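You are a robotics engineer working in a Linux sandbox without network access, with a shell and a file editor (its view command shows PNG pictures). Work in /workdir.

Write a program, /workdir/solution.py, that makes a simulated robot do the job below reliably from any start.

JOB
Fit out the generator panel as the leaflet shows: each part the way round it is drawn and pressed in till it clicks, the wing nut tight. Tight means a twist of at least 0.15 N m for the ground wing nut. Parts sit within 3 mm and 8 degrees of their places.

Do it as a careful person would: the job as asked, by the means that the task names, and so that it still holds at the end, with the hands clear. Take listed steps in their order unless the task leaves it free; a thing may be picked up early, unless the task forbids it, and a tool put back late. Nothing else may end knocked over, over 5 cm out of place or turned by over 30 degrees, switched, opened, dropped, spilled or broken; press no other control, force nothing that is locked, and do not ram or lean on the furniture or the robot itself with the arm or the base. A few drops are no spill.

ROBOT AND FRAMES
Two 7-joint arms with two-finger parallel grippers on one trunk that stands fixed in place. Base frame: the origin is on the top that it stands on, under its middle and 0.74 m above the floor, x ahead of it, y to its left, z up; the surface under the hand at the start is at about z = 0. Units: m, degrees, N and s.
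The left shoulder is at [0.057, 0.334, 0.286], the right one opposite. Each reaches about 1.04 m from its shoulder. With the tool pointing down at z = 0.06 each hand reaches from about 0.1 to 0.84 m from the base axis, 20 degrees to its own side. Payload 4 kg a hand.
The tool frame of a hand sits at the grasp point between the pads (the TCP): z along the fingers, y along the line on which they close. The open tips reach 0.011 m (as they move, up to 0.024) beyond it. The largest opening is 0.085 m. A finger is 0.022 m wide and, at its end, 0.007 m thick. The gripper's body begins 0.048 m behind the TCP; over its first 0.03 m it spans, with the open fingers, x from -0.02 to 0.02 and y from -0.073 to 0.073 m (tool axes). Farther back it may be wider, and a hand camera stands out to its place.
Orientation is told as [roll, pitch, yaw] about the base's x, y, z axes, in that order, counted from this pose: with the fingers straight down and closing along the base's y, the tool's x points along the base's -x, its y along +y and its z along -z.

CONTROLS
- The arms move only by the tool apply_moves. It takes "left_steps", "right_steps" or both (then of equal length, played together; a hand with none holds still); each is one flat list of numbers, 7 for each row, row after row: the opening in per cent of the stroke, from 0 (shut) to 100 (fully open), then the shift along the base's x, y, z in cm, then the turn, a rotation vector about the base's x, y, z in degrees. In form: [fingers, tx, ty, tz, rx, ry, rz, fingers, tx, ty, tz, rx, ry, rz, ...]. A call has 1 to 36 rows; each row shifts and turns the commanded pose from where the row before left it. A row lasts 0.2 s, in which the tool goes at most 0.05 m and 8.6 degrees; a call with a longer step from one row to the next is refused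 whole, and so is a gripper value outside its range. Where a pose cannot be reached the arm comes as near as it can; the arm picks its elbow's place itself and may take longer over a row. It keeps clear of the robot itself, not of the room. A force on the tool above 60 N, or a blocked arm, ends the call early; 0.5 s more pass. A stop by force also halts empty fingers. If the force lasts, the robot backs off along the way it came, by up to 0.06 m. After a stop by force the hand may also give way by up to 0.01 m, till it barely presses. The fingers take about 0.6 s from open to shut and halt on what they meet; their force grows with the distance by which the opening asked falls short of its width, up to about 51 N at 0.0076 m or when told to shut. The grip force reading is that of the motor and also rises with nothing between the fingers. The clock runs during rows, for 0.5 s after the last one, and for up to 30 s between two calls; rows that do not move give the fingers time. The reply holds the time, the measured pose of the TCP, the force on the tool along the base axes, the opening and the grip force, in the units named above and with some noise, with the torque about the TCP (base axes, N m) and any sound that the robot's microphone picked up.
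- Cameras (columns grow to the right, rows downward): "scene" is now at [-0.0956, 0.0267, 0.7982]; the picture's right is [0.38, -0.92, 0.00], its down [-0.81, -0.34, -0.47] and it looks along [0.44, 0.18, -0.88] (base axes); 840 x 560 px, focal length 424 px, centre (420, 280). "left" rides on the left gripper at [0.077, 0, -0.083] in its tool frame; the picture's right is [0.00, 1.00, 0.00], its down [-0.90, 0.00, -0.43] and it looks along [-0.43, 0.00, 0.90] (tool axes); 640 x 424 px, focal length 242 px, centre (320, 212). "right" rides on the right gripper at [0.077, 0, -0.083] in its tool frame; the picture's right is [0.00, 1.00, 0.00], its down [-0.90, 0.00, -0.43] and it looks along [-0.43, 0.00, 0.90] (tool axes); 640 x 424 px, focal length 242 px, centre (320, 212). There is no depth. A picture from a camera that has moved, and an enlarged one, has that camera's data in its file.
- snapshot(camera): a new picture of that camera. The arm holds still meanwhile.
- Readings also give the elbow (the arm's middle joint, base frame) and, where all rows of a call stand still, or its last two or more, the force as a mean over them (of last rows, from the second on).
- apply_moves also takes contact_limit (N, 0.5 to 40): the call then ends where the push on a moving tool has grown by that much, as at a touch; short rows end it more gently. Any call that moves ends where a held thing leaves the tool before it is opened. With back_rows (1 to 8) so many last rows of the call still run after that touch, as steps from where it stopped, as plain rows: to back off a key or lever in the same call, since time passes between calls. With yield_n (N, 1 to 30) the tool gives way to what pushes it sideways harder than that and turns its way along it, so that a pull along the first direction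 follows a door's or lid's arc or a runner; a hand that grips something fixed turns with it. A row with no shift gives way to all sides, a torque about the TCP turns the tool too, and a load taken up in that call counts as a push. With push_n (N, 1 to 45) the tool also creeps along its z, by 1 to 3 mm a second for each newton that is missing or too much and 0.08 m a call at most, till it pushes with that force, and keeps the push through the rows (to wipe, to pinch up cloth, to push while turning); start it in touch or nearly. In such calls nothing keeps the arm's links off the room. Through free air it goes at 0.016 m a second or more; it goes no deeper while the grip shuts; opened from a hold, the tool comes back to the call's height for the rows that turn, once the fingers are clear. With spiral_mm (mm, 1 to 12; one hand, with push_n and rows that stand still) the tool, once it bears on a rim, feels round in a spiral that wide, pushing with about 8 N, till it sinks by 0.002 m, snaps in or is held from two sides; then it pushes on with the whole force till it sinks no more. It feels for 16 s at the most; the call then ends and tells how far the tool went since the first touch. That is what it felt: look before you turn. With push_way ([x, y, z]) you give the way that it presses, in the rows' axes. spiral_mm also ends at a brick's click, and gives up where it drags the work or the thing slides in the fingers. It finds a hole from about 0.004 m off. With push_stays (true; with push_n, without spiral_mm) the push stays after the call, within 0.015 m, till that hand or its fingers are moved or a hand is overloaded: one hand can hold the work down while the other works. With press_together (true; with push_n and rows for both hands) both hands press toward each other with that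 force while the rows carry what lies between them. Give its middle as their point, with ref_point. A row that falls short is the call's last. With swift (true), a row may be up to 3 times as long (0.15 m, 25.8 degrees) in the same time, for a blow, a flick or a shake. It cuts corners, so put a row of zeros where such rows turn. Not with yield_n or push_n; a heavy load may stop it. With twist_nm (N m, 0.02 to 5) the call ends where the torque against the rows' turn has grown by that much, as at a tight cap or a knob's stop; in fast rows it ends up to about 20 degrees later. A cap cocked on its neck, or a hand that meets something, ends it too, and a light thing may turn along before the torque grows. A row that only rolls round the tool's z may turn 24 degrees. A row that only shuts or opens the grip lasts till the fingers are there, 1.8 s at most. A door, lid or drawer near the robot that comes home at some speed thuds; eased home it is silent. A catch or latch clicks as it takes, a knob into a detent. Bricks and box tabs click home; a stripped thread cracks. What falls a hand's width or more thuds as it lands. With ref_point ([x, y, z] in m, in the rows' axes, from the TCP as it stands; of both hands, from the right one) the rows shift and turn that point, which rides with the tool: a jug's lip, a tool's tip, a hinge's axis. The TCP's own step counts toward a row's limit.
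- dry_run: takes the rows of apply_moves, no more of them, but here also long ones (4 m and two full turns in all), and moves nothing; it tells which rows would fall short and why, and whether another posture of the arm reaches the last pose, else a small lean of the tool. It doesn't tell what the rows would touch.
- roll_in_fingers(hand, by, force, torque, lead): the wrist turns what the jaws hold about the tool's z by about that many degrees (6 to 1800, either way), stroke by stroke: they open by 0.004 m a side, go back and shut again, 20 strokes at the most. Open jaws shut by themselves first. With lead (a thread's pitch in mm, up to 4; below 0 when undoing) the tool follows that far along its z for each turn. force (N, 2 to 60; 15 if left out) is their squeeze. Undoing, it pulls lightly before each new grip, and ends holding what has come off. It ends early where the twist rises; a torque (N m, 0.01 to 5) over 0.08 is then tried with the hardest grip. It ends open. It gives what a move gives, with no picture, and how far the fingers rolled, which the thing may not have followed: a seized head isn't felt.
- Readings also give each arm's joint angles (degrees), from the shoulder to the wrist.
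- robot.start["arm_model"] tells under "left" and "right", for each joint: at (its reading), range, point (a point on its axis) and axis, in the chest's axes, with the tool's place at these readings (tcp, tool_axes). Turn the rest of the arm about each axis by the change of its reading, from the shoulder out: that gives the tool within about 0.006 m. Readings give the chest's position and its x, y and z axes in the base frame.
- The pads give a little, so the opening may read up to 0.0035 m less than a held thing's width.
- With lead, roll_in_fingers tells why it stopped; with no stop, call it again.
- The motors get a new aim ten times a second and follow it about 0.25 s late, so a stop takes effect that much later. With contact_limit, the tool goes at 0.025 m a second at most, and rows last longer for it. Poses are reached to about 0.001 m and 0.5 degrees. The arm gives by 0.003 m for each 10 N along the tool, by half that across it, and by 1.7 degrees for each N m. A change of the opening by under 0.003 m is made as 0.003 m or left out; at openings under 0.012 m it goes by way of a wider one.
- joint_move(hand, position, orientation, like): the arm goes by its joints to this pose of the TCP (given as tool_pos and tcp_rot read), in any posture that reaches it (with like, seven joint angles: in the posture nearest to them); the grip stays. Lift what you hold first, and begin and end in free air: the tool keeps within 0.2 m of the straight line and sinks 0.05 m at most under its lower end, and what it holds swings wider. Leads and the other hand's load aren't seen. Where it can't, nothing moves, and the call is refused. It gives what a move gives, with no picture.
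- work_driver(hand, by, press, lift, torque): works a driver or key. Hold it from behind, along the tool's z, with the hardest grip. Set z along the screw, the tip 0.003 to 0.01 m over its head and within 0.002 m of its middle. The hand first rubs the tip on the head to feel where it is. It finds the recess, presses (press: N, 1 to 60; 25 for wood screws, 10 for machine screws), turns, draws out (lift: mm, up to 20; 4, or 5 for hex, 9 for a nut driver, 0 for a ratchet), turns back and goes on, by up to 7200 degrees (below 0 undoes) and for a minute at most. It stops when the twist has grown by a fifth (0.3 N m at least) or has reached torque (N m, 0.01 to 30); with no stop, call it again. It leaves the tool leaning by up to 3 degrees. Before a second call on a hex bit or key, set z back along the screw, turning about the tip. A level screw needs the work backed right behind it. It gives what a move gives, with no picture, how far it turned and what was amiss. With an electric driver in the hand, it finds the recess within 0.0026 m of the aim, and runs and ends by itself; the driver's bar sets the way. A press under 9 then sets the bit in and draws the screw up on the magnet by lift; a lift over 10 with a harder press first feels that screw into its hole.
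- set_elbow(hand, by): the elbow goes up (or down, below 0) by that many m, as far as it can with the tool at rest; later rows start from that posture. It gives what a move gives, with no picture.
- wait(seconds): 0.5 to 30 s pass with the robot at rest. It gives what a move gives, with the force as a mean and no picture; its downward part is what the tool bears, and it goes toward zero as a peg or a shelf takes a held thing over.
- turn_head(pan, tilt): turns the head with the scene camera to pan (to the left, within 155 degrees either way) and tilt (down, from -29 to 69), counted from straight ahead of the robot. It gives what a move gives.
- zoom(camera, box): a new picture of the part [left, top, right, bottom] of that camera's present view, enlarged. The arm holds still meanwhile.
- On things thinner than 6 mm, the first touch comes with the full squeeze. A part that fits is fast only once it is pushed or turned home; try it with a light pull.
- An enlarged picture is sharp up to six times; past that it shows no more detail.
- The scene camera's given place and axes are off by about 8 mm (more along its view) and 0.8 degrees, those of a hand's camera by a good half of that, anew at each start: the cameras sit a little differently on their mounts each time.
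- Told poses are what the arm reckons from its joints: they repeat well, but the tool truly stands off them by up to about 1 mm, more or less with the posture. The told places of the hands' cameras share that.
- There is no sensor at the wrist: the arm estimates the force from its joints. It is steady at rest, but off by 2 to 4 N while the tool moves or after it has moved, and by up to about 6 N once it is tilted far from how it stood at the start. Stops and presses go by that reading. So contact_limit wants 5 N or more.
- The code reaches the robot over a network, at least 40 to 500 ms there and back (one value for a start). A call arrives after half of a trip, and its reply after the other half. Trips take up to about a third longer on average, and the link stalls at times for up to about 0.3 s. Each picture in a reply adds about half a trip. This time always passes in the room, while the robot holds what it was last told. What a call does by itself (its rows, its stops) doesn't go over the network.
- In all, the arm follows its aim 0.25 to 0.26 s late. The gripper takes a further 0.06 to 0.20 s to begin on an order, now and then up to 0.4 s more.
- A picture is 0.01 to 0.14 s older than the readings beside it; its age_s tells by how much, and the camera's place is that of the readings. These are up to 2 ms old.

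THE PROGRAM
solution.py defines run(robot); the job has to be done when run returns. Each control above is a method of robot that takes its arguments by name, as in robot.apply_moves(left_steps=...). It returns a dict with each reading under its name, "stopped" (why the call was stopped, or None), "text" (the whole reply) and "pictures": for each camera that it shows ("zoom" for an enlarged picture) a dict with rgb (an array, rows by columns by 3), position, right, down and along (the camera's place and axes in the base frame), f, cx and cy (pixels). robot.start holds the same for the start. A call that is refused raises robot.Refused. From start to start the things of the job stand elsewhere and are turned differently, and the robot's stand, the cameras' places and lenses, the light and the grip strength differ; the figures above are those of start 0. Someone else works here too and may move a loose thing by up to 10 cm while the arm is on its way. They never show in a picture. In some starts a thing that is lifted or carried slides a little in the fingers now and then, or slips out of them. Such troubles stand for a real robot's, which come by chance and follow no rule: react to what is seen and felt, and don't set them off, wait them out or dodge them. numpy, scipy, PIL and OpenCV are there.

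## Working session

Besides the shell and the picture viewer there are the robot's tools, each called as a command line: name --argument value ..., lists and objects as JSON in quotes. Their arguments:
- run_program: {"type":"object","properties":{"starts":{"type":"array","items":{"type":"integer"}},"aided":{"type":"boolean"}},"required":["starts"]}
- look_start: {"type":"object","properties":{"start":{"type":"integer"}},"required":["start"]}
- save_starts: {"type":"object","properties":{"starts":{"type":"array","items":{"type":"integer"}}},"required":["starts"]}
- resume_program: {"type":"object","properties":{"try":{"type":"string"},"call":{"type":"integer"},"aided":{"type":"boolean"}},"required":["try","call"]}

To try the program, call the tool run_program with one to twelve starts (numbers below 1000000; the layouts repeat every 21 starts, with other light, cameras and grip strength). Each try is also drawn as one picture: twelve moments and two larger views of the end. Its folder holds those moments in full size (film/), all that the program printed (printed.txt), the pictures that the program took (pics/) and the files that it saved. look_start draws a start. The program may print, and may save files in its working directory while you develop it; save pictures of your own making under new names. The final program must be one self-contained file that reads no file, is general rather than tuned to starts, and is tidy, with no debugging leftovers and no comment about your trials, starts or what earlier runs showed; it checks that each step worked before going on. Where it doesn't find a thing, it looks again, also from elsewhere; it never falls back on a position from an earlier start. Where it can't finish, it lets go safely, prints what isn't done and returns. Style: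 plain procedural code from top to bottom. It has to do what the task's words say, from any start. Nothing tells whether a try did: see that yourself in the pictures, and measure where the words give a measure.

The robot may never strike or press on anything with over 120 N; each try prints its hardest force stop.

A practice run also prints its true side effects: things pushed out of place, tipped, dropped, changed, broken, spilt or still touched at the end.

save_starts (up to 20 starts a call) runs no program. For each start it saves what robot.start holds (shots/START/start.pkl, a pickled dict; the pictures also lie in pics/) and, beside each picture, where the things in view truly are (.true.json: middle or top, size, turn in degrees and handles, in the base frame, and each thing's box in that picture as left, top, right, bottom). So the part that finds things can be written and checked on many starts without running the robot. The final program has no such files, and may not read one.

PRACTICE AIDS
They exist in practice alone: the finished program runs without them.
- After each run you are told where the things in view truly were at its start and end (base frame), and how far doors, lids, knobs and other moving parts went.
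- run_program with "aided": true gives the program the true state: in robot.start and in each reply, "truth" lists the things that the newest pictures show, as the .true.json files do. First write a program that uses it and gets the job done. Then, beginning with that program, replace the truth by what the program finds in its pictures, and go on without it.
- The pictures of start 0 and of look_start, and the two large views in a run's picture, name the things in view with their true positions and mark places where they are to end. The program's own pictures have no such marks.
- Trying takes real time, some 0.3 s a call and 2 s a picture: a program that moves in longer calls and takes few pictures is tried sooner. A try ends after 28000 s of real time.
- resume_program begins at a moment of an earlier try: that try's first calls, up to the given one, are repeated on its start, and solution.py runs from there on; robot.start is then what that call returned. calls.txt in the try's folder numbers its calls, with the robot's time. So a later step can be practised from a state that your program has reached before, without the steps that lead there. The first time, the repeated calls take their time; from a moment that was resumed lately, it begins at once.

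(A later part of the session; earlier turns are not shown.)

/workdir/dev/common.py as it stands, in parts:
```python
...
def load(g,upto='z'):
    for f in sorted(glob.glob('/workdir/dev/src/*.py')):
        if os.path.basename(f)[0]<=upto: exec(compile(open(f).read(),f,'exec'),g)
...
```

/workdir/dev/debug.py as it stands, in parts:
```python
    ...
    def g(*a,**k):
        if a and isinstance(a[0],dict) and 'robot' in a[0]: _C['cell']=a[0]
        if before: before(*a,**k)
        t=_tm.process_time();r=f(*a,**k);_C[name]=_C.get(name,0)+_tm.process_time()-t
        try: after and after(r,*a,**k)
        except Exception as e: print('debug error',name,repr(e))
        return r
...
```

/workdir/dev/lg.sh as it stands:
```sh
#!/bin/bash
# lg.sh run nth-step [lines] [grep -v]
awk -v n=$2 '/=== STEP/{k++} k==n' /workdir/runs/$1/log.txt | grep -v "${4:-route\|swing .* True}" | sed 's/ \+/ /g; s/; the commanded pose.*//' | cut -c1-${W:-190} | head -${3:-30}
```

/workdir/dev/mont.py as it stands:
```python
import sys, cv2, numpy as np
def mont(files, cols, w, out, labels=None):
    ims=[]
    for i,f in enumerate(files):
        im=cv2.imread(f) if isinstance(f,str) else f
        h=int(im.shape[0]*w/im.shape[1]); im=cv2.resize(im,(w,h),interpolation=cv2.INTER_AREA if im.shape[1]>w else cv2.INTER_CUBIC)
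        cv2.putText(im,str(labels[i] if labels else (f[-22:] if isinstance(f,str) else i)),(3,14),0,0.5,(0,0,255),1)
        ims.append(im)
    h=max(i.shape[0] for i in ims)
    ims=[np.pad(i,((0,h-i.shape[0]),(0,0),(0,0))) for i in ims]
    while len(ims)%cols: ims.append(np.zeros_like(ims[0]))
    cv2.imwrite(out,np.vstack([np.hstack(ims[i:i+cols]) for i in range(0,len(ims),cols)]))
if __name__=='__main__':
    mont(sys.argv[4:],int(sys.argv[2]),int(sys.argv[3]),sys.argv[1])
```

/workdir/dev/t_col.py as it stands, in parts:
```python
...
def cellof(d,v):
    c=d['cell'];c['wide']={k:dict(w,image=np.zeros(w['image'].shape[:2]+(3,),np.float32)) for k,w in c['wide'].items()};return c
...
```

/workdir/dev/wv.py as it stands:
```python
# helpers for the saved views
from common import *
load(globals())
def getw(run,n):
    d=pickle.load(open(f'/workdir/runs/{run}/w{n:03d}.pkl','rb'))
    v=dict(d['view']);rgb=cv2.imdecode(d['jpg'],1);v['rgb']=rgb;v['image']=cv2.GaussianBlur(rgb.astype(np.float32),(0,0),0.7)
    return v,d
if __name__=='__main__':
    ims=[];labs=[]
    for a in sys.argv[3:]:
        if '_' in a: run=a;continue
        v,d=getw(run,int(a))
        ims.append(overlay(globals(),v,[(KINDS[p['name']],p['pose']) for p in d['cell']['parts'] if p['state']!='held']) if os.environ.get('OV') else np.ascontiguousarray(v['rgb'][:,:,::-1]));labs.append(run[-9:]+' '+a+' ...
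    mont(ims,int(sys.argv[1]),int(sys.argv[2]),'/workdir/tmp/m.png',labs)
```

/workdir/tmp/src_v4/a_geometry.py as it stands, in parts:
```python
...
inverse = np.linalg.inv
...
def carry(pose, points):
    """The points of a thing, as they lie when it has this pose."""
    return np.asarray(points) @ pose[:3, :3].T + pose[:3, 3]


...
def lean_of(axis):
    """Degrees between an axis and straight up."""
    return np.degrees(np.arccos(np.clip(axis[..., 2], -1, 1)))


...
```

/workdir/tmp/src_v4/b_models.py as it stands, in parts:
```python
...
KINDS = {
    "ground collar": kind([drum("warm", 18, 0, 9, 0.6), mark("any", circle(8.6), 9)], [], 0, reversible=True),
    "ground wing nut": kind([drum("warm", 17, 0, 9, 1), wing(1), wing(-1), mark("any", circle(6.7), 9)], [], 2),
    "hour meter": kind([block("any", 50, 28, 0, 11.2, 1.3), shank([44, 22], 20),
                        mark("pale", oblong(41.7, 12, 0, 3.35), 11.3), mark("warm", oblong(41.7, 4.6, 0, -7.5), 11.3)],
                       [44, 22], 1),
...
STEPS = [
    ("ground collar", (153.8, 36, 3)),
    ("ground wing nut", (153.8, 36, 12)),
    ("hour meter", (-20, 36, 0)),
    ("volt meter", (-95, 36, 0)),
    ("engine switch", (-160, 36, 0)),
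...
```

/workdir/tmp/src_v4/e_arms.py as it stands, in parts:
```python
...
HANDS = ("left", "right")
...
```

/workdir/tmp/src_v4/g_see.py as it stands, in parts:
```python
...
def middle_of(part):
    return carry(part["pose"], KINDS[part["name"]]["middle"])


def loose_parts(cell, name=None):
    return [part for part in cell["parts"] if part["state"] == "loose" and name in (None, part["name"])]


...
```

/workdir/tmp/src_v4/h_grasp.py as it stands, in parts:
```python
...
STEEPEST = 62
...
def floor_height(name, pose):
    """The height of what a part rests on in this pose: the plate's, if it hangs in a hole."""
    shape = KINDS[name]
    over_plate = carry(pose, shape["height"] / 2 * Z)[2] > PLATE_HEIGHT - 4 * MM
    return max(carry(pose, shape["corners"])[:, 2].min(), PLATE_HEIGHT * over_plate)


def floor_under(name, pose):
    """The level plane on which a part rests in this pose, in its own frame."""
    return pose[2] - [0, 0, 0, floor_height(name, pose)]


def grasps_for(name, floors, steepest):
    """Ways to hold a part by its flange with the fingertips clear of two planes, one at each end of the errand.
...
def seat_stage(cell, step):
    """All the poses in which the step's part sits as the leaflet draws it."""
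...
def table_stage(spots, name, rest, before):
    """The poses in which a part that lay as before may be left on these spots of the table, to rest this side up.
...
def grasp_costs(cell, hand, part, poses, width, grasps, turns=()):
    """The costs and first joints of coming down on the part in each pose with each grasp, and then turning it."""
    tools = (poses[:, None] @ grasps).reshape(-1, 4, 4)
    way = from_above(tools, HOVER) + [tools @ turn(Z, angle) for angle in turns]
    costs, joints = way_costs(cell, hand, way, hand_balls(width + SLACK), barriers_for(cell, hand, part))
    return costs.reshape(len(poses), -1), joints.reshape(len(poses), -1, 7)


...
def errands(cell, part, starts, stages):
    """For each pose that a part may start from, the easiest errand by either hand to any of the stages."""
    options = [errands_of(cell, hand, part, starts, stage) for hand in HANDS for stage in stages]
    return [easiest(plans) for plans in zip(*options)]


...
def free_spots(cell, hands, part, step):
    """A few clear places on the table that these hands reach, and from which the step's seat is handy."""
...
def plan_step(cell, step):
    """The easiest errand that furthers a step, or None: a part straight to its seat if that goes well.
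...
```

```bash
cd /workdir/dev; ls ../runs/019_start10 | grep -v "^w" | head; python3 t_sum.py 019 | cut -c1-120; grep -l "left the tool" ../runs/01[0-9]*/*.txt ../runs/020*/*.txt; grep -h "left the tool" ../runs/01[0-9]*/printed.txt ../runs/01[0-9]*/log.txt | cut -c1-150 | head -30
```

```text
calls.txt
film
film.png
log.txt
pics
printed.txt
solution.py
## 019_start10 ['END real 2129'] 
   ok   ground wing nut sitsF1
   ok   hour meter      REF2
   ok   volt meter      DROPmeter search1 setinF1 swingF1 REF5 inhandF1
   ok   engine switch   DROPswitch search1 setinF1
   FAIL green pilot lig DROPlight search1 noplan1 setinF1 inhandF1
   ok   orange pilot li setinF2
   FAIL square outlet   DROPoutlet setinF16 aside5 inhandF1
   ok   square outlet   DROPoutlet search1 setinF1 inhandF1
   ok   reset breaker   DROPbreaker search1 setinF1 inhandF1
   ok   accessory port  DROPport search1 setinF1 tips1 inhandF1
## 019_start12 ['END real 1992'] 
   FAIL ground collar   DROPcollar search1 noplan1 setinF1 inhandF1
   FAIL ground wing nut DROPnut search2 noplan1 pickF1 setinF1
   ok   hour meter      DROPmeter search1 setinF1 inhandF1
   FAIL volt meter      search1 sF1 noplan1
   ok   engine switch   DROPswitch search1 setinF1 inhandF1
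   ok   orange pilot li DROPlight search1 setinF1 inhandF1
   ok   square outlet   DROPoutlet setinF1 inhandF1
   ok   round outlet    DROPoutlet search1 setinF1 inhandF1
   ok   accessory port  DROPport search3 setinF1 inhandF1
   ok   dust cap        DROPcap search1 setinF1 inhandF1
## 019_start15 ['END real 2566'] 
   ok   ground collar   DROPcollar search1 setinF1 inhandF1
   ok   ground wing nut sitsF1 inhandF1
   ok   hour meter      DROPmeter search1 setinF1 inhandF1
   ok   volt meter      DROPmeter search1 setinF1 inhandF1
   ok   engine switch   left2 search2 push1 bringF2 swingF2
   FAIL green pilot lig DROPlight search1 noplan1 setinF1 inhandF1
   ok   orange pilot li pickF1
   ok   square outlet   DROPoutlet search1 setinF1 inhandF1
   FAIL reset breaker   left1 bringF1 swingF21 REF80
   FAIL reset breaker   swingF20 REF80
   ok   round outlet    DROPoutlet left1 search2 pickF1 setinF1 inhandF1
   FAIL accessory port  
   FAIL dust cap        DROPcap search5 pickF1 setinF1 sitsF5 inhandF1
## 019_start16 ['END real 2037'] 
   ok   ground collar   DROPcollar search1 setinF1 inhandF1
   FAIL ground wing nut DROPnut left10 search10 pickF10 setinF1 inhandF1
   ok   volt meter      left1 tips1
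   FAIL green pilot lig DROPlight search1 noplan1 setinF1 inhandF1
   FAIL square outlet   DROPoutlet setinF16 aside5 inhandF1
   FAIL reset breaker   DROPbreaker search1 noplan1 setinF1 inhandF1
   ok   round outlet    DROPoutlet left1 search1 setinF1 tips1 inhandF1
   ok   accessory port  DROPport search1 setinF1 inhandF1
## 019_start19 ['END real 2139'] 
   ok   ground wing nut sitsF1
   ok   hour meter      DROPmeter search1 setinF1 inhandF1
   ok   green pilot lig DROPlight search1 setinF1 tips1 inhandF1
   ok   orange pilot li DROPlight search1 setinF1 inhandF1
   FAIL square outlet   DROPoutlet setinF16 aside5 inhandF1
   ok   accessory port  DROPport search1 setinF1 inhandF1
   ok   dust cap        DROPcap search2 setinF1 inhandF1
## 019_start2 ['END real 1862'] 
   FAIL ground collar   DROPcollar search1 noplan1 setinF1 inhandF1
   ok   ground wing nut sitsF1
   ok   hour meter      DROPmeter search1 pickF1 setinF1 inhandF1
   ok   orange pilot li DROPlight search1 setinF1 inhandF1
   ok   square outlet   DROPoutlet left1 setinF3 tips1 inhandF1
   FAIL square outlet   search1 push1 swingF18
   ok   round outlet    DROPoutlet search1 setinF1 inhandF1
   ok   accessory port  tips1
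   ok   dust cap        DROPcap search1 setinF1 inhandF1
## 019_start20 ['END real 1786'] 
   ok   ground wing nut sitsF1 push1
   ok   engine switch   DROPswitch search1 setinF1 inhandF1
   ok   orange pilot li DROPlight search1 setinF1 inhandF1
   ok   reset breaker   swingF1 REF6
   ok   round outlet    DROPoutlet search1 setinF1 inhandF1
   ok   accessory port  DROPport left1 search1 setinF1 tips1 inhandF1
   ok   dust cap        DROPcap search1 setinF1 inhandF1
## 019_start3 ['END real 4164'] 
   FAIL ground collar   DROPcollar search1 noplan1 setinF1 inhandF1
   ok   ground wing nut DROPnut search1 setinF1 sitsF1 inhandF1
   FAIL hour meter      DROPmeter search10 pickF4 setinF1 inhandF1
   ok   volt meter      DROPmeter search1 setinF1 inhandF1
   ok   engine switch   DROPswitch search1 setinF1 inhandF1
   ok   green pilot lig DROPlight search1 setinF1 tips1
   FAIL square outlet   DROPoutlet setinF16 aside5 inhandF4
   ok   square outlet   DROPoutlet search1 setinF1 inhandF1
   ok   reset breaker   DROPbreaker search1 pickF2 setinF2 REF1 inhandF1
   ok   accessory port  tips1
   ok   dust cap        DROPcap search1 setinF1 inhandF1
## 019_start4 ['END real 1686'] 
   ok   ground collar   DROPcollar search1 setinF1 inhandF1
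   ok   ground wing nut sitsF1
   ok   orange pilot li DROPlight search1 setinF1 inhandF1
   ok   square outlet   DROPoutlet left2 search3 pickF1 setinF1 bringF1 swingF1 inhandF1
   ok   reset breaker   DROPbreaker setinF2 inhandF1
   FAIL reset breaker   search1 sF1 noplan1
   ok   round outlet    DROPoutlet search1 setinF1 inhandF1
   ok   accessory port  DROPport search1 setinF1 tips1 inhandF1
## 019_start6 ['END real 2282'] 
   FAIL ground collar   DROPcollar search1 noplan1 setinF1 inhandF1
   ok   ground wing nut sitsF1
   ok   orange pilot li DROPlight search1 setinF1 tips1 inhandF1
   ok   square outlet   pickF1
   FAIL reset breaker   DROPbreaker left1 search1 setinF16 push1 bringF1 aside5 swingF1 inhandF1
   ok   reset breaker   DROPbreaker search1 setinF2 inhandF1
   ok   round outlet    left1 setinF6 tips1 aside2
   ok   accessory port  DROPport search1 setinF1 tips1 swingF1 inhandF1
## 019_start7 ['END real 2311'] 
   ok   ground wing nut sitsF1
   FAIL hour meter      DROPmeter search1 noplan1 setinF1 inhandF1
   ok   volt meter      DROPmeter search1 setinF1 inhandF1
   ok   engine switch   DROPswitch search1 setinF1 inhandF1
   FAIL green pilot lig DROPlight search1 noplan1 setinF1 inhandF1
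   FAIL orange pilot li DROPlight left1 search3 noplan1 setinF1 bringF1 swingF1 inhandF1
   FAIL square outlet   DROPoutlet left1 search2 setinF15 sitsF1 bringF1 aside4 swingF2 REF4 inhandF3
   ok   reset breaker   DROPbreaker search1 setinF1
   ok   round outlet    DROPoutlet search1 setinF1 inhandF1
   ok   accessory port  DROPport search1 setinF1 tips1 inhandF1
## 019_start9 ['END real 2197'] 
   ok   ground wing nut DROPnut search1 setinF1
   ok   engine switch   DROPswitch search1 setinF1 inhandF1
   ok   green pilot lig DROPlight search1 setinF1 inhandF1
   FAIL square outlet   DROPoutlet setinF16 aside5 inhandF1
   ok   square outlet   DROPoutlet search1 setinF1 inhandF1
   ok   reset breaker   REF3
   ok   reset breaker   REF2
   ok   accessory port  tips1
   ok   dust cap        DROPcap search1 setinF1 inhandF1
../runs/014_start0/printed.txt
../runs/014_start1/printed.txt
../runs/016_start16/printed.txt
../runs/016_start6/printed.txt
../runs/016_start8/printed.txt
../runs/019_start15/log.txt
../runs/019_start16/log.txt
../runs/019_start2/log.txt
../runs/019_start20/log.txt
../runs/019_start4/log.txt
../runs/019_start6/log.txt
../runs/019_start7/log.txt
[ 890.2]    ! apply_moves stopped in row 4 (right hand): the held thing left the tool; the commanded pose is now the measured one None
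[ 490.7]    ! apply_moves stopped in row 4 (left hand): the held thing left the tool; the commanded pose is now the measured one None
[ 584.8]    ! apply_moves stopped in row 4 (left hand): the held thing left the tool; the commanded pose is now the measured one None
[ 714.8]    ! joint_move stopped (left hand): the held thing left the tool; the commanded pose is now the measured one thud
[ 150.8]    ! apply_moves stopped in row 2 (right hand): the held thing left the tool; the commanded pose is now the measured one None
[1203.2]    ! apply_moves stopped in row 1 (left hand): the held thing left the tool; the commanded pose is now the measured one None
[ 662.8]    ! joint_move stopped (left hand): the held thing left the tool; the commanded pose is now the measured one None
[ 740.9]    ! joint_move stopped (left hand): the held thing left the tool; the commanded pose is now the measured one thud
[1241.1]    ! joint_move stopped (right hand): the held thing left the tool; the commanded pose is now the measured one None
[1765.7]    ! apply_moves stopped in row 4 (right hand): the held thing left the tool; the commanded pose is now the measured one None
[ 229.1]    ! apply_moves stopped in row 3 (right hand): the held thing left the tool; the commanded pose is now the measured one None
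[ 260.4]    ! apply_moves stopped in row 3 (right hand): the held thing left the tool; the commanded pose is now the measured one None
[ 292.1]    ! apply_moves stopped in row 4 (right hand): the held thing left the tool; the commanded pose is now the measured one None
[ 323.1]    ! apply_moves stopped in row 3 (right hand): the held thing left the tool; the commanded pose is now the measured one None
[ 355.2]    ! apply_moves stopped in row 3 (right hand): the held thing left the tool; the commanded pose is now the measured one None
[ 384.9]    ! apply_moves stopped in row 4 (right hand): the held thing left the tool; the commanded pose is now the measured one None
[ 415.9]    ! apply_moves stopped in row 4 (right hand): the held thing left the tool; the commanded pose is now the measured one None
[ 446.4]    ! apply_moves stopped in row 4 (right hand): the held thing left the tool; the commanded pose is now the measured one None
[ 476.9]    ! apply_moves stopped in row 4 (right hand): the held thing left the tool; the commanded pose is now the measured one None
[ 509.9]    ! apply_moves stopped in row 3 (right hand): the held thing left the tool; the commanded pose is now the measured one None
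[ 604.4]    ! apply_moves stopped in row 1 (left hand): the held thing left the tool; the commanded pose is now the measured one None
[1570.7]    ! apply_moves stopped in row 1 (right hand): the held thing left the tool; the commanded pose is now the measured one None
[1057.8]    ! apply_moves stopped in row 1 (left hand): the held thing left the tool; the commanded pose is now the measured one None
[1495.8]    ! apply_moves stopped in row 1 (left hand): the held thing left the tool; the commanded pose is now the measured one None
[ 756.4]    ! joint_move stopped (right hand): the held thing left the tool; the commanded pose is now the measured one thud
[ 822.8]    ! apply_moves stopped in row 4 (left hand): the held thing left the tool; the commanded pose is now the measured one None
[1174.4]    ! joint_move stopped (left hand): the held thing left the tool; the commanded pose is now the measured one None
[1864.2]    ! apply_moves stopped in row 1 (right hand): the held thing left the tool; the commanded pose is now the measured one None
[ 767.1]    ! joint_move stopped (left hand): the held thing left the tool; the commanded pose is now the measured one None
[1397.8]    ! joint_move stopped (left hand): the held thing left the tool; the commanded pose is now the measured one None
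```

```bash
cd /workdir/dev; cat t_np.py; cat common.py | head -60; W=175 ./lg.sh 022_start6 2 60 'route\|swing .* True\|recognise w.*None\|press\|fallen?\|search True'
```

```text
# replay planning for a step from a saved view's state
from wv import *
from t_col import cellof
import time
def state(run,n):
    v,d=getw(run,n);c=cellof(d,v);c['failed']={h:[] for h in HANDS}
    c['arms']=c['arms'];return c,v,d
if __name__=='__main__':
  for a in sys.argv[1:]:
    run,n,k=a.split(':');cell,v,d=state(run,int(n));step=STEPS[int(k)-1]
    for part in loose_parts(cell,step[0]):
        print(a,part['name'],(middle_of(part)*1000).round(),'panel',(carry(inverse(cell['panel']),middle_of(part))*1000).round(),'lean',lean_of(part['pose'][:3,2]).round(),part['floor'])
        stages=[seat_stage(cell,step)];spots=free_spots(cell,HANDS,part,step)
        for rest in KINDS[part['name']]['rests']:
            stage=table_stage(spots,part['name'],rest)
            on=np.array([p['cost']+6 for p in errands(cell,part,stage['goals'],stages)])
            stages.append(dict(stage,onward=on))
            gs=list(grasps_for(part['name'],[floor_under(part['pose'],part['name']),stage['floor']],[STEEPEST,STEEPEST]))
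            print('  rest',lean_of(rest[:3,2]).round(),'onward',on.min().round(1),'grasps',[(len(g[1]),[np.isfinite(grasp_costs(cell,h,part,part['pose'][None],g[0],g[1])[0]).sum() for h in HANDS]) for g in gs],'cost',errands(cell,part,part['pose'][None],stages[-1:])[0]['cost'])
import sys,glob,pickle,os,json
import numpy as np, cv2
np.set_printoptions(precision=4,suppress=True,linewidth=170)
def load(g,upto='z'):
    for f in sorted(glob.glob('/workdir/dev/src/*.py')):
        if os.path.basename(f)[0]<=upto: exec(compile(open(f).read(),f,'exec'),g)
def oldview(g,c,cal=np.eye(4)):
    from scipy.spatial.transform import Rotation
    R=Rotation.from_matrix(np.c_[c['right'],c['down'],c['along']]).as_matrix()
    T=g['frame'](R,c['position'])
    return dict(told=T,pose=T@cal,f=c['f'],centre=np.array([c['cx'],c['cy']]),rgb=c['rgb'],image=cv2.GaussianBlur(c['rgb'].astype(np.float32),(0,0),0.7),hand=c.get('hand'),tag=c.get('tag'),S=c.get('S'))
def overlay(g,view,items,k=1,screens=()):
    im=np.ascontiguousarray((view['rgb'] if 'rgb' in view else view['image'].astype(np.uint8))[:,:,::-1])
    if k!=1: im=cv2.resize(im,None,fx=k,fy=k,interpolation=cv2.INTER_CUBIC)
    for shape,pose in items:
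        ch=g['outline_points'](shape,pose,view,screens)
        for u in g['project'](view,g['carry'](pose,shape['points'][ch])):
            cv2.circle(im,tuple(int(a*k*16-8) for a in u),18,(255,0,255),-1,cv2.LINE_AA,4)
    return im
sys.path.insert(0,'/workdir/dev')
from mont import mont
[ 186.2] === STEP ('ground wing nut', (153.8, 36, 12)) call 72
[ 186.2] plan left cost 6.5 direct True pitch 0
[ 193.9] recognise w037 [ -38. -121. 8.] ground wing nut at [ -37.4 -122.2 8.4] yaw 117.4 lean 0 | true ground wing nut d [-0.4 1.8 -0.6] yaw -62.0 tilt 0 met 0.72
[ 193.9] plan left cost 5.6 direct True pitch 0
[ 202.6] pick_up True F [-1. -0.3 -0.1] gap 16.8 width 16.9
[ 207.0] DROP ground wing nut hover [ 0. -0. 0.]
[ 209.4] in hand w038 False [0. 0. 0.] [0. 0. 0.] ground wing nut at [194.5 11.9 132.6] yaw 164.6 lean 0 | true ground wing nut d [-0.5 1.9 64.6] yaw -20.0 tilt 0
[ 209.4] aim [-0.2 -0.5 -0. ] [ 0. -0. -0.]
[ 212.9] ! apply_moves stopped in row 5 (left hand): the force on the tool changed by as much as was asked
[ 214.4] set_in False [ 0. 0.2 19.3] [-0. 0.2 0.4]
[ 215.9] recognise w040 [278. -22. 12.] dust cap at [290.5 -8.5 8.9] yaw 0.0 lean 0 | true dust cap d [-1.5 1.5 -0.1] yaw 9.0 tilt 0 met 0.80
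[ 268.5] hunt w055 14 FOUND ground wing nut at [194.7 9.7 70.1] yaw 159.7 lean 1 | true ground wing nut d [-0.3 -0.3 2.1] yaw -20.0 tilt 0 met 0.75
[ 268.5] plan right cost 4.4 direct True pitch 0
[ 276.2] review ground wing nut at [193.4 8.5 68.7] yaw 159.9 lean 1 | true ground wing nut d [-1.6 -1.5 0.7] yaw -20.0 tilt 0 met 0.88
[ 276.2] plan right cost 4.0 direct True pitch 0
[ 284.3] ! apply_moves stopped in row 4 (right hand): the held thing left the tool
[ 286.7] pick_up False F [-0.8 -0.5 -0.3] gap 0.0 width 16.9
[ 292.6] hunt w060 15 FOUND ground wing nut at [194.7 8.1 69.3] yaw -17.9 lean 1 | true ground wing nut d [-0.3 -1.9 1.3] yaw -18.0 tilt 0 met 0.78
[ 292.6] plan right cost 4.2 direct True pitch 0
[ 297.4] review ground wing nut at [193.3 8.4 68.6] yaw -17.9 lean 1 | true ground wing nut d [-1.7 -1.6 0.6] yaw -18.0 tilt 0 met 0.87
[ 297.4] plan right cost 4.0 direct True pitch 0
[ 305.5] ! apply_moves stopped in row 3 (right hand): the force on the tool passed its limit at 60 N (the readings are from after the stop); the commande None
[ 306.8] ! apply_moves stopped in row 3 (right hand): the held thing left the tool
[ 308.3] pick_up False F [-0.6 -1.3 -0.1] gap 0.0 width 16.9
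[ 314.1] hunt w065 14 FOUND ground wing nut at [194.6 8.1 69.3] yaw 162.4 lean 1 | true ground wing nut d [-0.4 -1.9 1.3] yaw -17.0 tilt 0 met 0.77
[ 314.1] plan right cost 4.2 direct True pitch 0
[ 319.1] review ground wing nut at [193.1 8.5 68.6] yaw 162.4 lean 1 | true ground wing nut d [-1.9 -1.5 0.6] yaw -17.0 tilt 0 met 0.88
[ 319.1] plan right cost 4.0 direct True pitch 0
[ 327.1] ! apply_moves stopped in row 4 (right hand): the held thing left the tool
[ 329.5] pick_up False F [-0.8 -1.9 -2.4] gap 0.0 width 16.9
[ 335.4] hunt w070 14 FOUND ground wing nut at [194.6 8.4 69.6] yaw 162.4 lean 1 | true ground wing nut d [-0.4 -1.6 1.6] yaw -17.0 tilt 0 met 0.77
[ 335.4] plan right cost 4.2 direct True pitch 0
[ 340.4] review ground wing nut at [193.3 8.6 68.6] yaw 162.4 lean 1 | true ground wing nut d [-1.7 -1.4 0.6] yaw -17.0 tilt 0 met 0.89
[ 340.4] plan right cost 4.0 direct True pitch 0
[ 348.8] ! apply_moves stopped in row 3 (right hand): the held thing left the tool
[ 351.4] pick_up False F [ 0.2 -0.8 -1.7] gap 0.0 width 16.9
[ 357.1] hunt w075 14 FOUND ground wing nut at [194.7 8.2 69.4] yaw 162.5 lean 1 | true ground wing nut d [-0.3 -1.8 1.4] yaw -17.0 tilt 0 met 0.79
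[ 357.1] plan right cost 4.2 direct True pitch 0
[ 362.1] review ground wing nut at [193.2 8.6 68.5] yaw 162.5 lean 1 | true ground wing nut d [-1.8 -1.4 0.5] yaw -17.0 tilt 0 met 0.89
[ 362.1] plan right cost 4.0 direct True pitch 0
[ 370.7] ! apply_moves stopped in row 4 (right hand): the held thing left the tool
[ 373.2] pick_up False F [-0.5 -0.9 -0.4] gap 0.0 width 16.9
[ 379.0] hunt w080 14 FOUND ground wing nut at [194.6 8.2 69.3] yaw 162.3 lean 1 | true ground wing nut d [-0.4 -1.8 1.3] yaw -17.0 tilt 0 met 0.77
[ 379.0] plan right cost 4.2 direct True pitch 0
[ 383.7] review ground wing nut at [193.1 8.6 68.6] yaw 162.3 lean 1 | true ground wing nut d [-1.9 -1.4 0.6] yaw -17.0 tilt 0 met 0.89
[ 383.7] plan right cost 4.0 direct True pitch 0
[ 391.8] ! apply_moves stopped in row 3 (right hand): the force on the tool passed its limit at 60 N (the readings are from after the stop); the commande None
[ 393.0] ! apply_moves stopped in row 3 (right hand): the held thing left the tool
[ 394.5] pick_up False F [ 0.3 -1.4 -0.2] gap 0.0 width 16.9
[ 400.2] hunt w085 14 FOUND ground wing nut at [194.7 8.3 69.3] yaw 162.5 lean 1 | true ground wing nut d [-0.3 -1.7 1.3] yaw -17.0 tilt 0 met 0.77
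[ 400.2] plan right cost 4.2 direct True pitch 0
[ 404.9] review ground wing nut at [193.4 8.7 68.6] yaw 162.6 lean 1 | true ground wing nut d [-1.6 -1.3 0.6] yaw -17.0 tilt 0 met 0.88
[ 404.9] plan right cost 3.9 direct True pitch 0
[ 413.3] ! apply_moves stopped in row 3 (right hand): the held thing left the tool
[ 416.0] pick_up False F [-0.3 -0.7 -1.7] gap 0.0 width 16.9
[ 421.9] hunt w090 14 FOUND ground wing nut at [194.7 8.4 69.4] yaw -17.7 lean 1 | true ground wing nut d [-0.3 -1.6 1.4] yaw -17.0 tilt 0 met 0.80
[ 421.9] plan right cost 4.2 direct True pitch 0
[ 426.8] review ground wing nut at [193.2 8.5 68.7] yaw -17.6 lean 1 | true ground wing nut d [-1.8 -1.5 0.7] yaw -17.0 tilt 0 met 0.88
[ 426.8] plan right cost 4.0 direct True pitch 0
[ 435.1] ! apply_moves stopped in row 4 (right hand): the held thing left the tool
```

```bash
cd /workdir/dev; cat wv.py t_col.py | head -50; python3 - <<'E'
import pickle,numpy as np
for n in list(range(28,30))+list(range(40,48))+list(range(58,63))+list(range(82,87)):
    d=pickle.load(open('/workdir/runs/022_start9/w%03d.pkl'%n,'rb'))
    p=d['points'];print(n,d['camera'],None if p is None else (p.mean(0)*1000).round(),None if p is None else np.ptp(p,axis=0)[0].round(3),(d['view']['pose'][:3,3]*1000).round())
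E
```

```text
# helpers for the saved views
from common import *
load(globals())
def getw(run,n):
    d=pickle.load(open(f'/workdir/runs/{run}/w{n:03d}.pkl','rb'))
    v=dict(d['view']);rgb=cv2.imdecode(d['jpg'],1);v['rgb']=rgb;v['image']=cv2.GaussianBlur(rgb.astype(np.float32),(0,0),0.7)
    return v,d
if __name__=='__main__':
    ims=[];labs=[]
    for a in sys.argv[3:]:
        if '_' in a: run=a;continue
        v,d=getw(run,int(a))
        ims.append(overlay(globals(),v,[(KINDS[p['name']],p['pose']) for p in d['cell']['parts'] if p['state']!='held']) if os.environ.get('OV') else np.ascontiguousarray(v['rgb'][:,:,::-1]));labs.append(run[-9:]+' '+a+' '+d['camera'])
    mont(ims,int(sys.argv[1]),int(sys.argv[2]),'/workdir/tmp/m.png',labs)
# colour features of the true part in every examine view
from wv import *
import re
def cellof(d,v):
    c=d['cell'];c['wide']={k:dict(w,image=np.zeros(w['image'].shape[:2]+(3,),np.float32)) for k,w in c['wide'].items()};return c
def truepose(t,SGN=0):
    sh=KINDS[t['name']]
    for rest in sh['rests']:
        if abs(lean_of(rest[:3,2])-t['tilt'])>8 or (t['tilt']>5 and (rest[2,0]*SGN<0.5 if SGN else rest[2,0]<0.5)): continue
        T=turn(Z,t['yaw']-np.degrees(np.arctan2(rest[1,0],rest[0,0])))@rest
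        T[:2,3]+=np.array(t['centre'][:2])-carry(T,sh['middle'])[:2]
        return T
def examines(run):
    seen=set()
    for l in open(glob.glob(f'/workdir/runs/{run}/log.txt')[0] if os.path.exists(f'/workdir/runs/{run}/log.txt') else f'/workdir/runs/{run}/printed.txt'):
        m=re.search(r'recognise w(\d+) (\[.*?\]) (None)?',l)
        if not m: continue
        n=int(m[1]);v,d=getw(run,n);place=d['points'].mean(0)
        key=(d['camera'],tuple((v['told'][:3,3]*50).round()),tuple((place[:2]*40).round()))
        if key in seen: continue
        seen.add(key)
        tr=[t for t in d['cell']['readings'].get('truth') or [] if t['name'] in KINDS and t['centre'][2]<0.03]
        t=min(tr,key=lambda t:length(np.array(t['centre'])-place),default=None)
        if t is not None and length((np.array(t['centre'])-place)[:2])>0.04: t=None
        yield n,v,d,place,t,bool(m[3])
def feats(shape,pose,view,screens):
    chosen = outline_points(shape, pose, view, screens)
    pixels, across = edge_profiles(shape, pose, view, chosen, 1)[:2]
    inward = 1.2 * MM / pixel_size(view, pose[:3, 3])
    inside = sample(view["image"], (pixels - inward * across)[None])[0] + 8
    ground = view["image"][::4, ::4].reshape(-1, 3) + 8
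    greyest = np.ptp(ground, axis=1) / ground.max(1) < 0.25
    grey = np.median(ground[greyest], axis=0) if greyest.mean() > 0.1 else np.full(3, ground.mean())
    out=[]
    for index, piece in enumerate(shape["pieces"]):
        own = shape["owner"][chosen] == index
28 right None None [278.  40. 216.]
29 right [225. -50.  52.] 0.12 [278.  41. 216.]
40 right [375.   5.  52.] 0.12 [278.  40. 216.]
41 right [425. -50.  52.] 0.12 [278.  40. 216.]
42 right [260.  41.  89.] 0.1 [188. 103. 256.]
43 right [306.  37.  54.] 0.1 [386.  66. 227.]
44 scene None None [-96. -11. 811.]
45 right None None [401. -67. 233.]
46 right [-184.  361.   12.] 0.12 [401. -67. 233.]
47 right [225. -50.  52.] 0.12 [401. -67. 233.]
58 right [375.   5.  52.] 0.12 [401. -67. 233.]
59 right [425. -50.  52.] 0.12 [401. -67. 233.]
60 right [273.  26.  69.] 0.1 [266.  59. 259.]
61 right [242. -69.  58.] 0.1 [234. -37. 248.]
62 right None None [397.  93. 281.]
82 right [525.   5.  52.] 0.12 [397.  93. 281.]
83 right [490. -53.  66.] 0.1 [522. -44. 256.]
84 right [424. -56.  61.] 0.1 [455. -47. 250.]
85 right [431.  39.  51.] 0.1 [507.   3. 224.]
86 right None None [-155.  309.  243.]
```

```bash
cd /workdir/dev; cat > t_np.py <<'E'
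# replay planning for a step from a saved view's state
from wv import *
from t_col import cellof
import time
def state(run,n):
    v,d=getw(run,n);c=cellof(d,v);c['failed']={h:[] for h in HANDS}
    return c,v,d
if __name__=='__main__':
  for a in sys.argv[1:]:
    run,n,k=a.split(':');cell,v,d=state(run,int(n));step=STEPS[int(k)-1]
    for part in loose_parts(cell,step[0]):
        print(a,part['name'],(middle_of(part)*1000).round(),'panel',(carry(inverse(cell['panel']),middle_of(part))*1000).round(),'lean',lean_of(part['pose'][:3,2]).round(),'floor',round(floor_height(part['name'],part['pose'])*1000,1),'up in part',part['pose'][2,:3].round(2))
        stages=[seat_stage(cell,step)];spots=free_spots(cell,HANDS,part,step)
        for rest in KINDS[part['name']]['rests']:
            stage=table_stage(spots,part['name'],rest,part['pose'])
            on=np.array([p['cost']+6 for p in errands(cell,part,table_stage(spots,part['name'],rest,np.eye(4))['goals'],stages)])
            stages.append(dict(stage,onward=on))
            gs=list(grasps_for(part['name'],[floor_under(part['name'],part['pose']),stage['floor']],[STEEPEST,STEEPEST]))
            print('  rest',lean_of(rest[:3,2]).round(),'onward',on.min().round(1),'grasps',[(round(g[0]*1000),len(g[1]),[int(np.isfinite(grasp_costs(cell,h,part,part['pose'][None],g[0],g[1])[0]).sum()) for h in HANDS]) for g in gs],'cost',errands(cell,part,part['pose'][None],stages[-1:])[0]['cost'])
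        p=plan_step(cell,step);print('  plan',p and (p['hand'],round(p['cost'],1),p.get('push')))
E
grep -n "review ground\|push_along" ../runs/022_start10/log.txt | head -3; python3 t_np.py 022_start10:60:2 022_start10:62:2 022_start10:64:2 022_start9:228:2 022_start6:330:11 022_start6:334:13
```

```text
100:[ 297.7] review ground wing nut at [354.5 125.2  50.4] yaw 16.1 lean 89 | true ground wing nut d [-0.5  0.2  0.4] yaw 16.0 tilt 90 met 0.75
102:[ 312.5] push_along ground wing nut at [276.4 145.1  50.4] yaw 16.1 lean 89 | true ground wing nut d [2.4 2.1 0.4] yaw 35.0 tilt 90
105:[ 318.3] review ground wing nut at [273.5 143.9  51.9] yaw 35.3 lean 89 | true ground wing nut d [-0.5  0.9  1.9] yaw 35.0 tilt 90 met 0.71
022_start10:60:2 ground wing nut [354. 125.  50.] panel [126.  60.   8.] lean 90.0 floor 42.0 up in part [ 0.34 -0.94  0.01]
  rest 0.0 onward 9.3 grasps [] cost inf
  rest 90.0 onward 20.6 grasps [] cost inf
  rest 180.0 onward inf grasps [] cost inf
  rest 127.0 onward 33.4 grasps [] cost inf
  plan ('right', np.float64(90.3), array([-0.0773,  0.0207,  0.    ]))
022_start10:62:2 ground wing nut [276. 145.  50.] panel [106. -18.   8.] lean 89.0 floor 42.0 up in part [ 0.37 -0.93  0.01]
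  rest 0.0 onward 9.4 grasps [] cost inf
  rest 90.0 onward 20.8 grasps [] cost inf
  rest 180.0 onward inf grasps [] cost inf
  rest 127.0 onward inf grasps [] cost inf
  plan ('right', np.float64(86.8), array([-0.0338, -0.0091,  0.    ]))
022_start10:64:2 ground wing nut [239. 134.  52.] panel [117. -55.  10.] lean 89.0 floor 43.3 up in part [ 0.38 -0.93  0.01]
  rest 0.0 onward 9.4 grasps [] cost inf
  rest 90.0 onward 20.8 grasps [] cost inf
  rest 180.0 onward inf grasps [] cost inf
  rest 127.0 onward inf grasps [] cost inf
  plan ('right', np.float64(87.5), array([0.0091, 0.0338, 0.    ]))
022_start6:330:11 reset breaker [105. 281.  11.] panel [  28. -218.  -31.] lean 80.0 floor 0.0 up in part [-0.98 -0.    0.18]
  rest 0.0 onward 8.1 grasps [(34, 8, [0, 0])] cost inf
  rest 80.0 onward 14.3 grasps [(34, 20, [0, 0])] cost inf
  rest 80.0 onward 14.4 grasps [] cost inf
  rest 152.0 onward 26.2 grasps [] cost inf
  rest 180.0 onward 28.9 grasps [(34, 4, [0, 0])] cost inf
  plan ('left', np.float64(34.2), array([-0.0566, -0.0566,  0.    ]))
```

```bash
cd /workdir/dev; W=175 ./lg.sh 022_start6 10 40 'route\|swing .* True\|recognise w.*None\|press\|fallen?'; W=175 ./lg.sh 022_start6 11 20 'route\|swing .* True\|recognise w.*None\|press\|fallen?';  W=175 ./lg.sh 022_start6 13 20 'route\|swing .* True\|recognise w.*None\|press\|fallen?'; python3 - <<'E'
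import pickle
d=pickle.load(open('/workdir/runs/022_start6/w330.pkl','rb'));print({h:a['shoulder'] for h,a in d['cell']['arms'].items()})
E
```

```text
[1494.7] === STEP ('reset breaker', (-35, -36, 0)) call 780
[1494.7] plan right cost 20.3 direct False pitch 84
[1516.1] recognise w269 [ 328. -147. 11.] reset breaker at [ 328.5 -148.4 10.6] yaw 17.1 lean 80 | true reset breaker d [-1.5 -1.4 -0.4] yaw -163.0 tilt 79 met 0.77
[1516.1] plan right cost 19.4 direct False pitch 84
[1532.4] pick_up True F [ 1.3 -1.6 -1.7] gap 34.0 width 34.0
[1538.6] in hand w271 True [-0.6 -0.1 0.2] [ 0.4 -1.1 -0. ] reset breaker at [237.8 345.6 81.3] yaw 60.2 lean 79 | true reset breaker d [-1.2 -1.4 0.3] yaw -119.0 tilt 79
[1546.1] recognise w273 [238. 345. 11.] reset breaker at [238.5 344.5 10.9] yaw 60.1 lean 79 | true reset breaker d [-0.5 -0.5 -0.1] yaw -120.0 tilt 79 met 0.87
[1546.1] set_down gone reset breaker at [238.5 344.8 11. ] yaw 60.1 lean 79 | true reset breaker d [-0.5 -0.2 -0. ] yaw -120.0 tilt 79
[1546.1] plan left cost 9.6 direct True pitch 24
[1562.9] recognise w275 [239. 345. 11.] reset breaker at [239.4 345.9 11.2] yaw 60.2 lean 79 | true reset breaker d [0.4 0.9 0.2] yaw -120.0 tilt 79 met 0.82
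[1562.9] plan left cost 8.1 direct True pitch 24
[1572.6] pick_up True F [-0.3 2. -0.5] gap 34.0 width 34.0
[1575.9] ! joint_move stopped (left hand): the held thing left the tool
[1575.9] swing left False [ 7. 20. 0. 126. -24. 52. -34.] dq 131.0
[1577.5] bring FAILED
[1577.5] hunt w277 1
[1592.5] recognise w281 [122. 430. 12.] reset breaker at [116.5 439.5 10.4] yaw -69.7 lean 80 | true reset breaker d [-0.5 -0.5 -0.6] yaw 111.0 tilt 79 met 0.73
[1592.5] search True []
[1592.5] plan left cost 22.8 direct False pitch 120
[1608.3] recognise w283 [116. 439. 10.] reset breaker at [116.7 440.1 10.9] yaw -69.4 lean 80 | true reset breaker d [-0.3 0.1 -0.1] yaw 111.0 tilt 79 met 0.74
[1608.3] plan left cost 22.3 direct False pitch 120
[1623.5] pick_up True F [-1.1 1. -0.3] gap 34.0 width 34.0
[1628.3] in hand w284 True [ 0.3 -1. 1. ] [ 0.7 -1.2 0.4] reset breaker at [477.9 465.4 80. ] yaw -88.3 lean 78 | true reset breaker d [-0.1 0.4 0. ] yaw 90.0 tilt 79
[1635.6] recognise w286 [478. 466. 11.] reset breaker at [478. 466.6 10.6] yaw -89.6 lean 80 | true reset breaker d [-0. -0.4 -0.4] yaw 91.0 tilt 79 met 0.77
[1635.6] set_down gone reset breaker at [477.7 466.4 11.3] yaw -91.4 lean 79 | true reset breaker d [-0.3 -0.6 0.3] yaw 91.0 tilt 79
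[1635.6] plan right cost 9.4 direct True pitch 24
[1649.5] recognise w288 [478. 467. 11.] reset breaker at [477.1 467.8 10.7] yaw -89.4 lean 80 | true reset breaker d [-0.9 0.8 -0.3] yaw 91.0 tilt 79 met 0.86
[1649.5] plan right cost 8.1 direct True pitch 24
[1659.2] pick_up True F [ 0.6 -0.6 -0.8] gap 34.0 width 34.0
[1668.4] DROP reset breaker hover [-34. 15. 0.]
[1671.1] in hand w289 False [-0. 0. 0.] [0. 0. 0.] reset breaker at [277.9 195.7 110.6] yaw -135.3 lean 0 | true square outlet d [-39.1 -38.3 73.6] yaw -135.0 tilt 0
[1671.1] aim [2.5 1.1 0. ] [-0. 0. 0.]
[1676.1] set_in False [-0.3 -0. 21.4] [ 0.4 -0.2 -0. ]
[1710.1] hunt w303 11 FOUND reset breaker at [106.7 282.1 11. ] yaw -107.8 lean 78 | true reset breaker d [-0.3 -0.9 0. ] yaw 73.0 tilt 79 met 0.76
[1710.1] search True []
[1710.1] plan right cost 34.5 direct push [-0.025 -0.025 0. ] pitch 62
[1726.2] review reset breaker at [105.7 283.4 11.6] yaw -110.3 lean 79 | true reset breaker d [-1.3 0.4 0.6] yaw 73.0 tilt 79 met 0.88
[1726.2] plan left cost 35.2 direct push [-0.057 -0.057 0. ] pitch 108
[1753.8] recognise w307 [ 66. -60. 10.] reset breaker at [ 65.1 -60.1 10.8] yaw 156.6 lean 80 | true reset breaker d [-0.9 1.9 -0.2] yaw -23.0 tilt 79 met 0.61
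[1753.8] plan left cost 32.5 direct push [-0.057 -0.057 0. ] pitch 107
[1875.0] === STEP ('reset breaker', (89, -36, 0)) call 943
[1875.0] plan None
[1882.4] recognise w319 [110. 274. 12.] reset breaker at [106.9 284.1 10.5] yaw -107.1 lean 80 | true reset breaker d [-0.1 1.1 -0.5] yaw 73.0 tilt 79 met 0.73
[1882.4] search True []
[1882.4] plan None
[1882.4] recognise w321 [110. 274. 12.] reset breaker at [106.8 284.1 10.5] yaw -106.8 lean 80 | true reset breaker d [-0.2 1.1 -0.5] yaw 73.0 tilt 79 met 0.73
[1882.4] search True []
[1882.4] plan None
[1882.4] STEP FAILED reset breaker
[1928.7] === STEP ('accessory port', (148, -36, 0)) call 970
[1928.7] plan right cost 4.1 direct True pitch 12
[1936.2] recognise w326 [ 79. 215. 16.] accessory port at [ 77.4 212.1 16.4] yaw 0.0 lean 0 | true accessory port d [-2.6 -0.9 -0.6] yaw -81.0 tilt 0 met 0.75
[1936.2] plan right cost 3.1 direct True pitch 12
[1945.0] pick_up True F [ 0.3 0.3 -1.2] gap 30.4 width 30.9
[1945.0] DROP accessory port lift [0. 0. 0.]
[1962.5] hunt w332 2 FOUND accessory port at [ 92. 272.1 14.3] yaw -94.2 lean 88 | true accessory port d [-2. -0.9 -0.7] yaw -5.0 tilt 88 met 0.74
[1962.5] search True []
[1962.5] plan None
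[1988.3] hunt w340 2 FOUND accessory port at [ 92.3 272.1 14.6] yaw -93.9 lean 88 | true accessory port d [-1.7 -0.9 -0.4] yaw -5.0 tilt 88 met 0.73
[1988.3] search True []
[1988.3] plan None
[2013.0] hunt w348 2 FOUND accessory port at [ 92.8 272.4 14.9] yaw -94.4 lean 88 | true accessory port d [-1.2 -0.6 -0.1] yaw -5.0 tilt 88 met 0.74
[2013.0] search True []
[2013.0] plan None
[2013.0] STEP FAILED accessory port
{'left': array([0.0598, 0.3299, 0.2858]), 'right': array([ 0.0598, -0.3301,  0.2858])}
```

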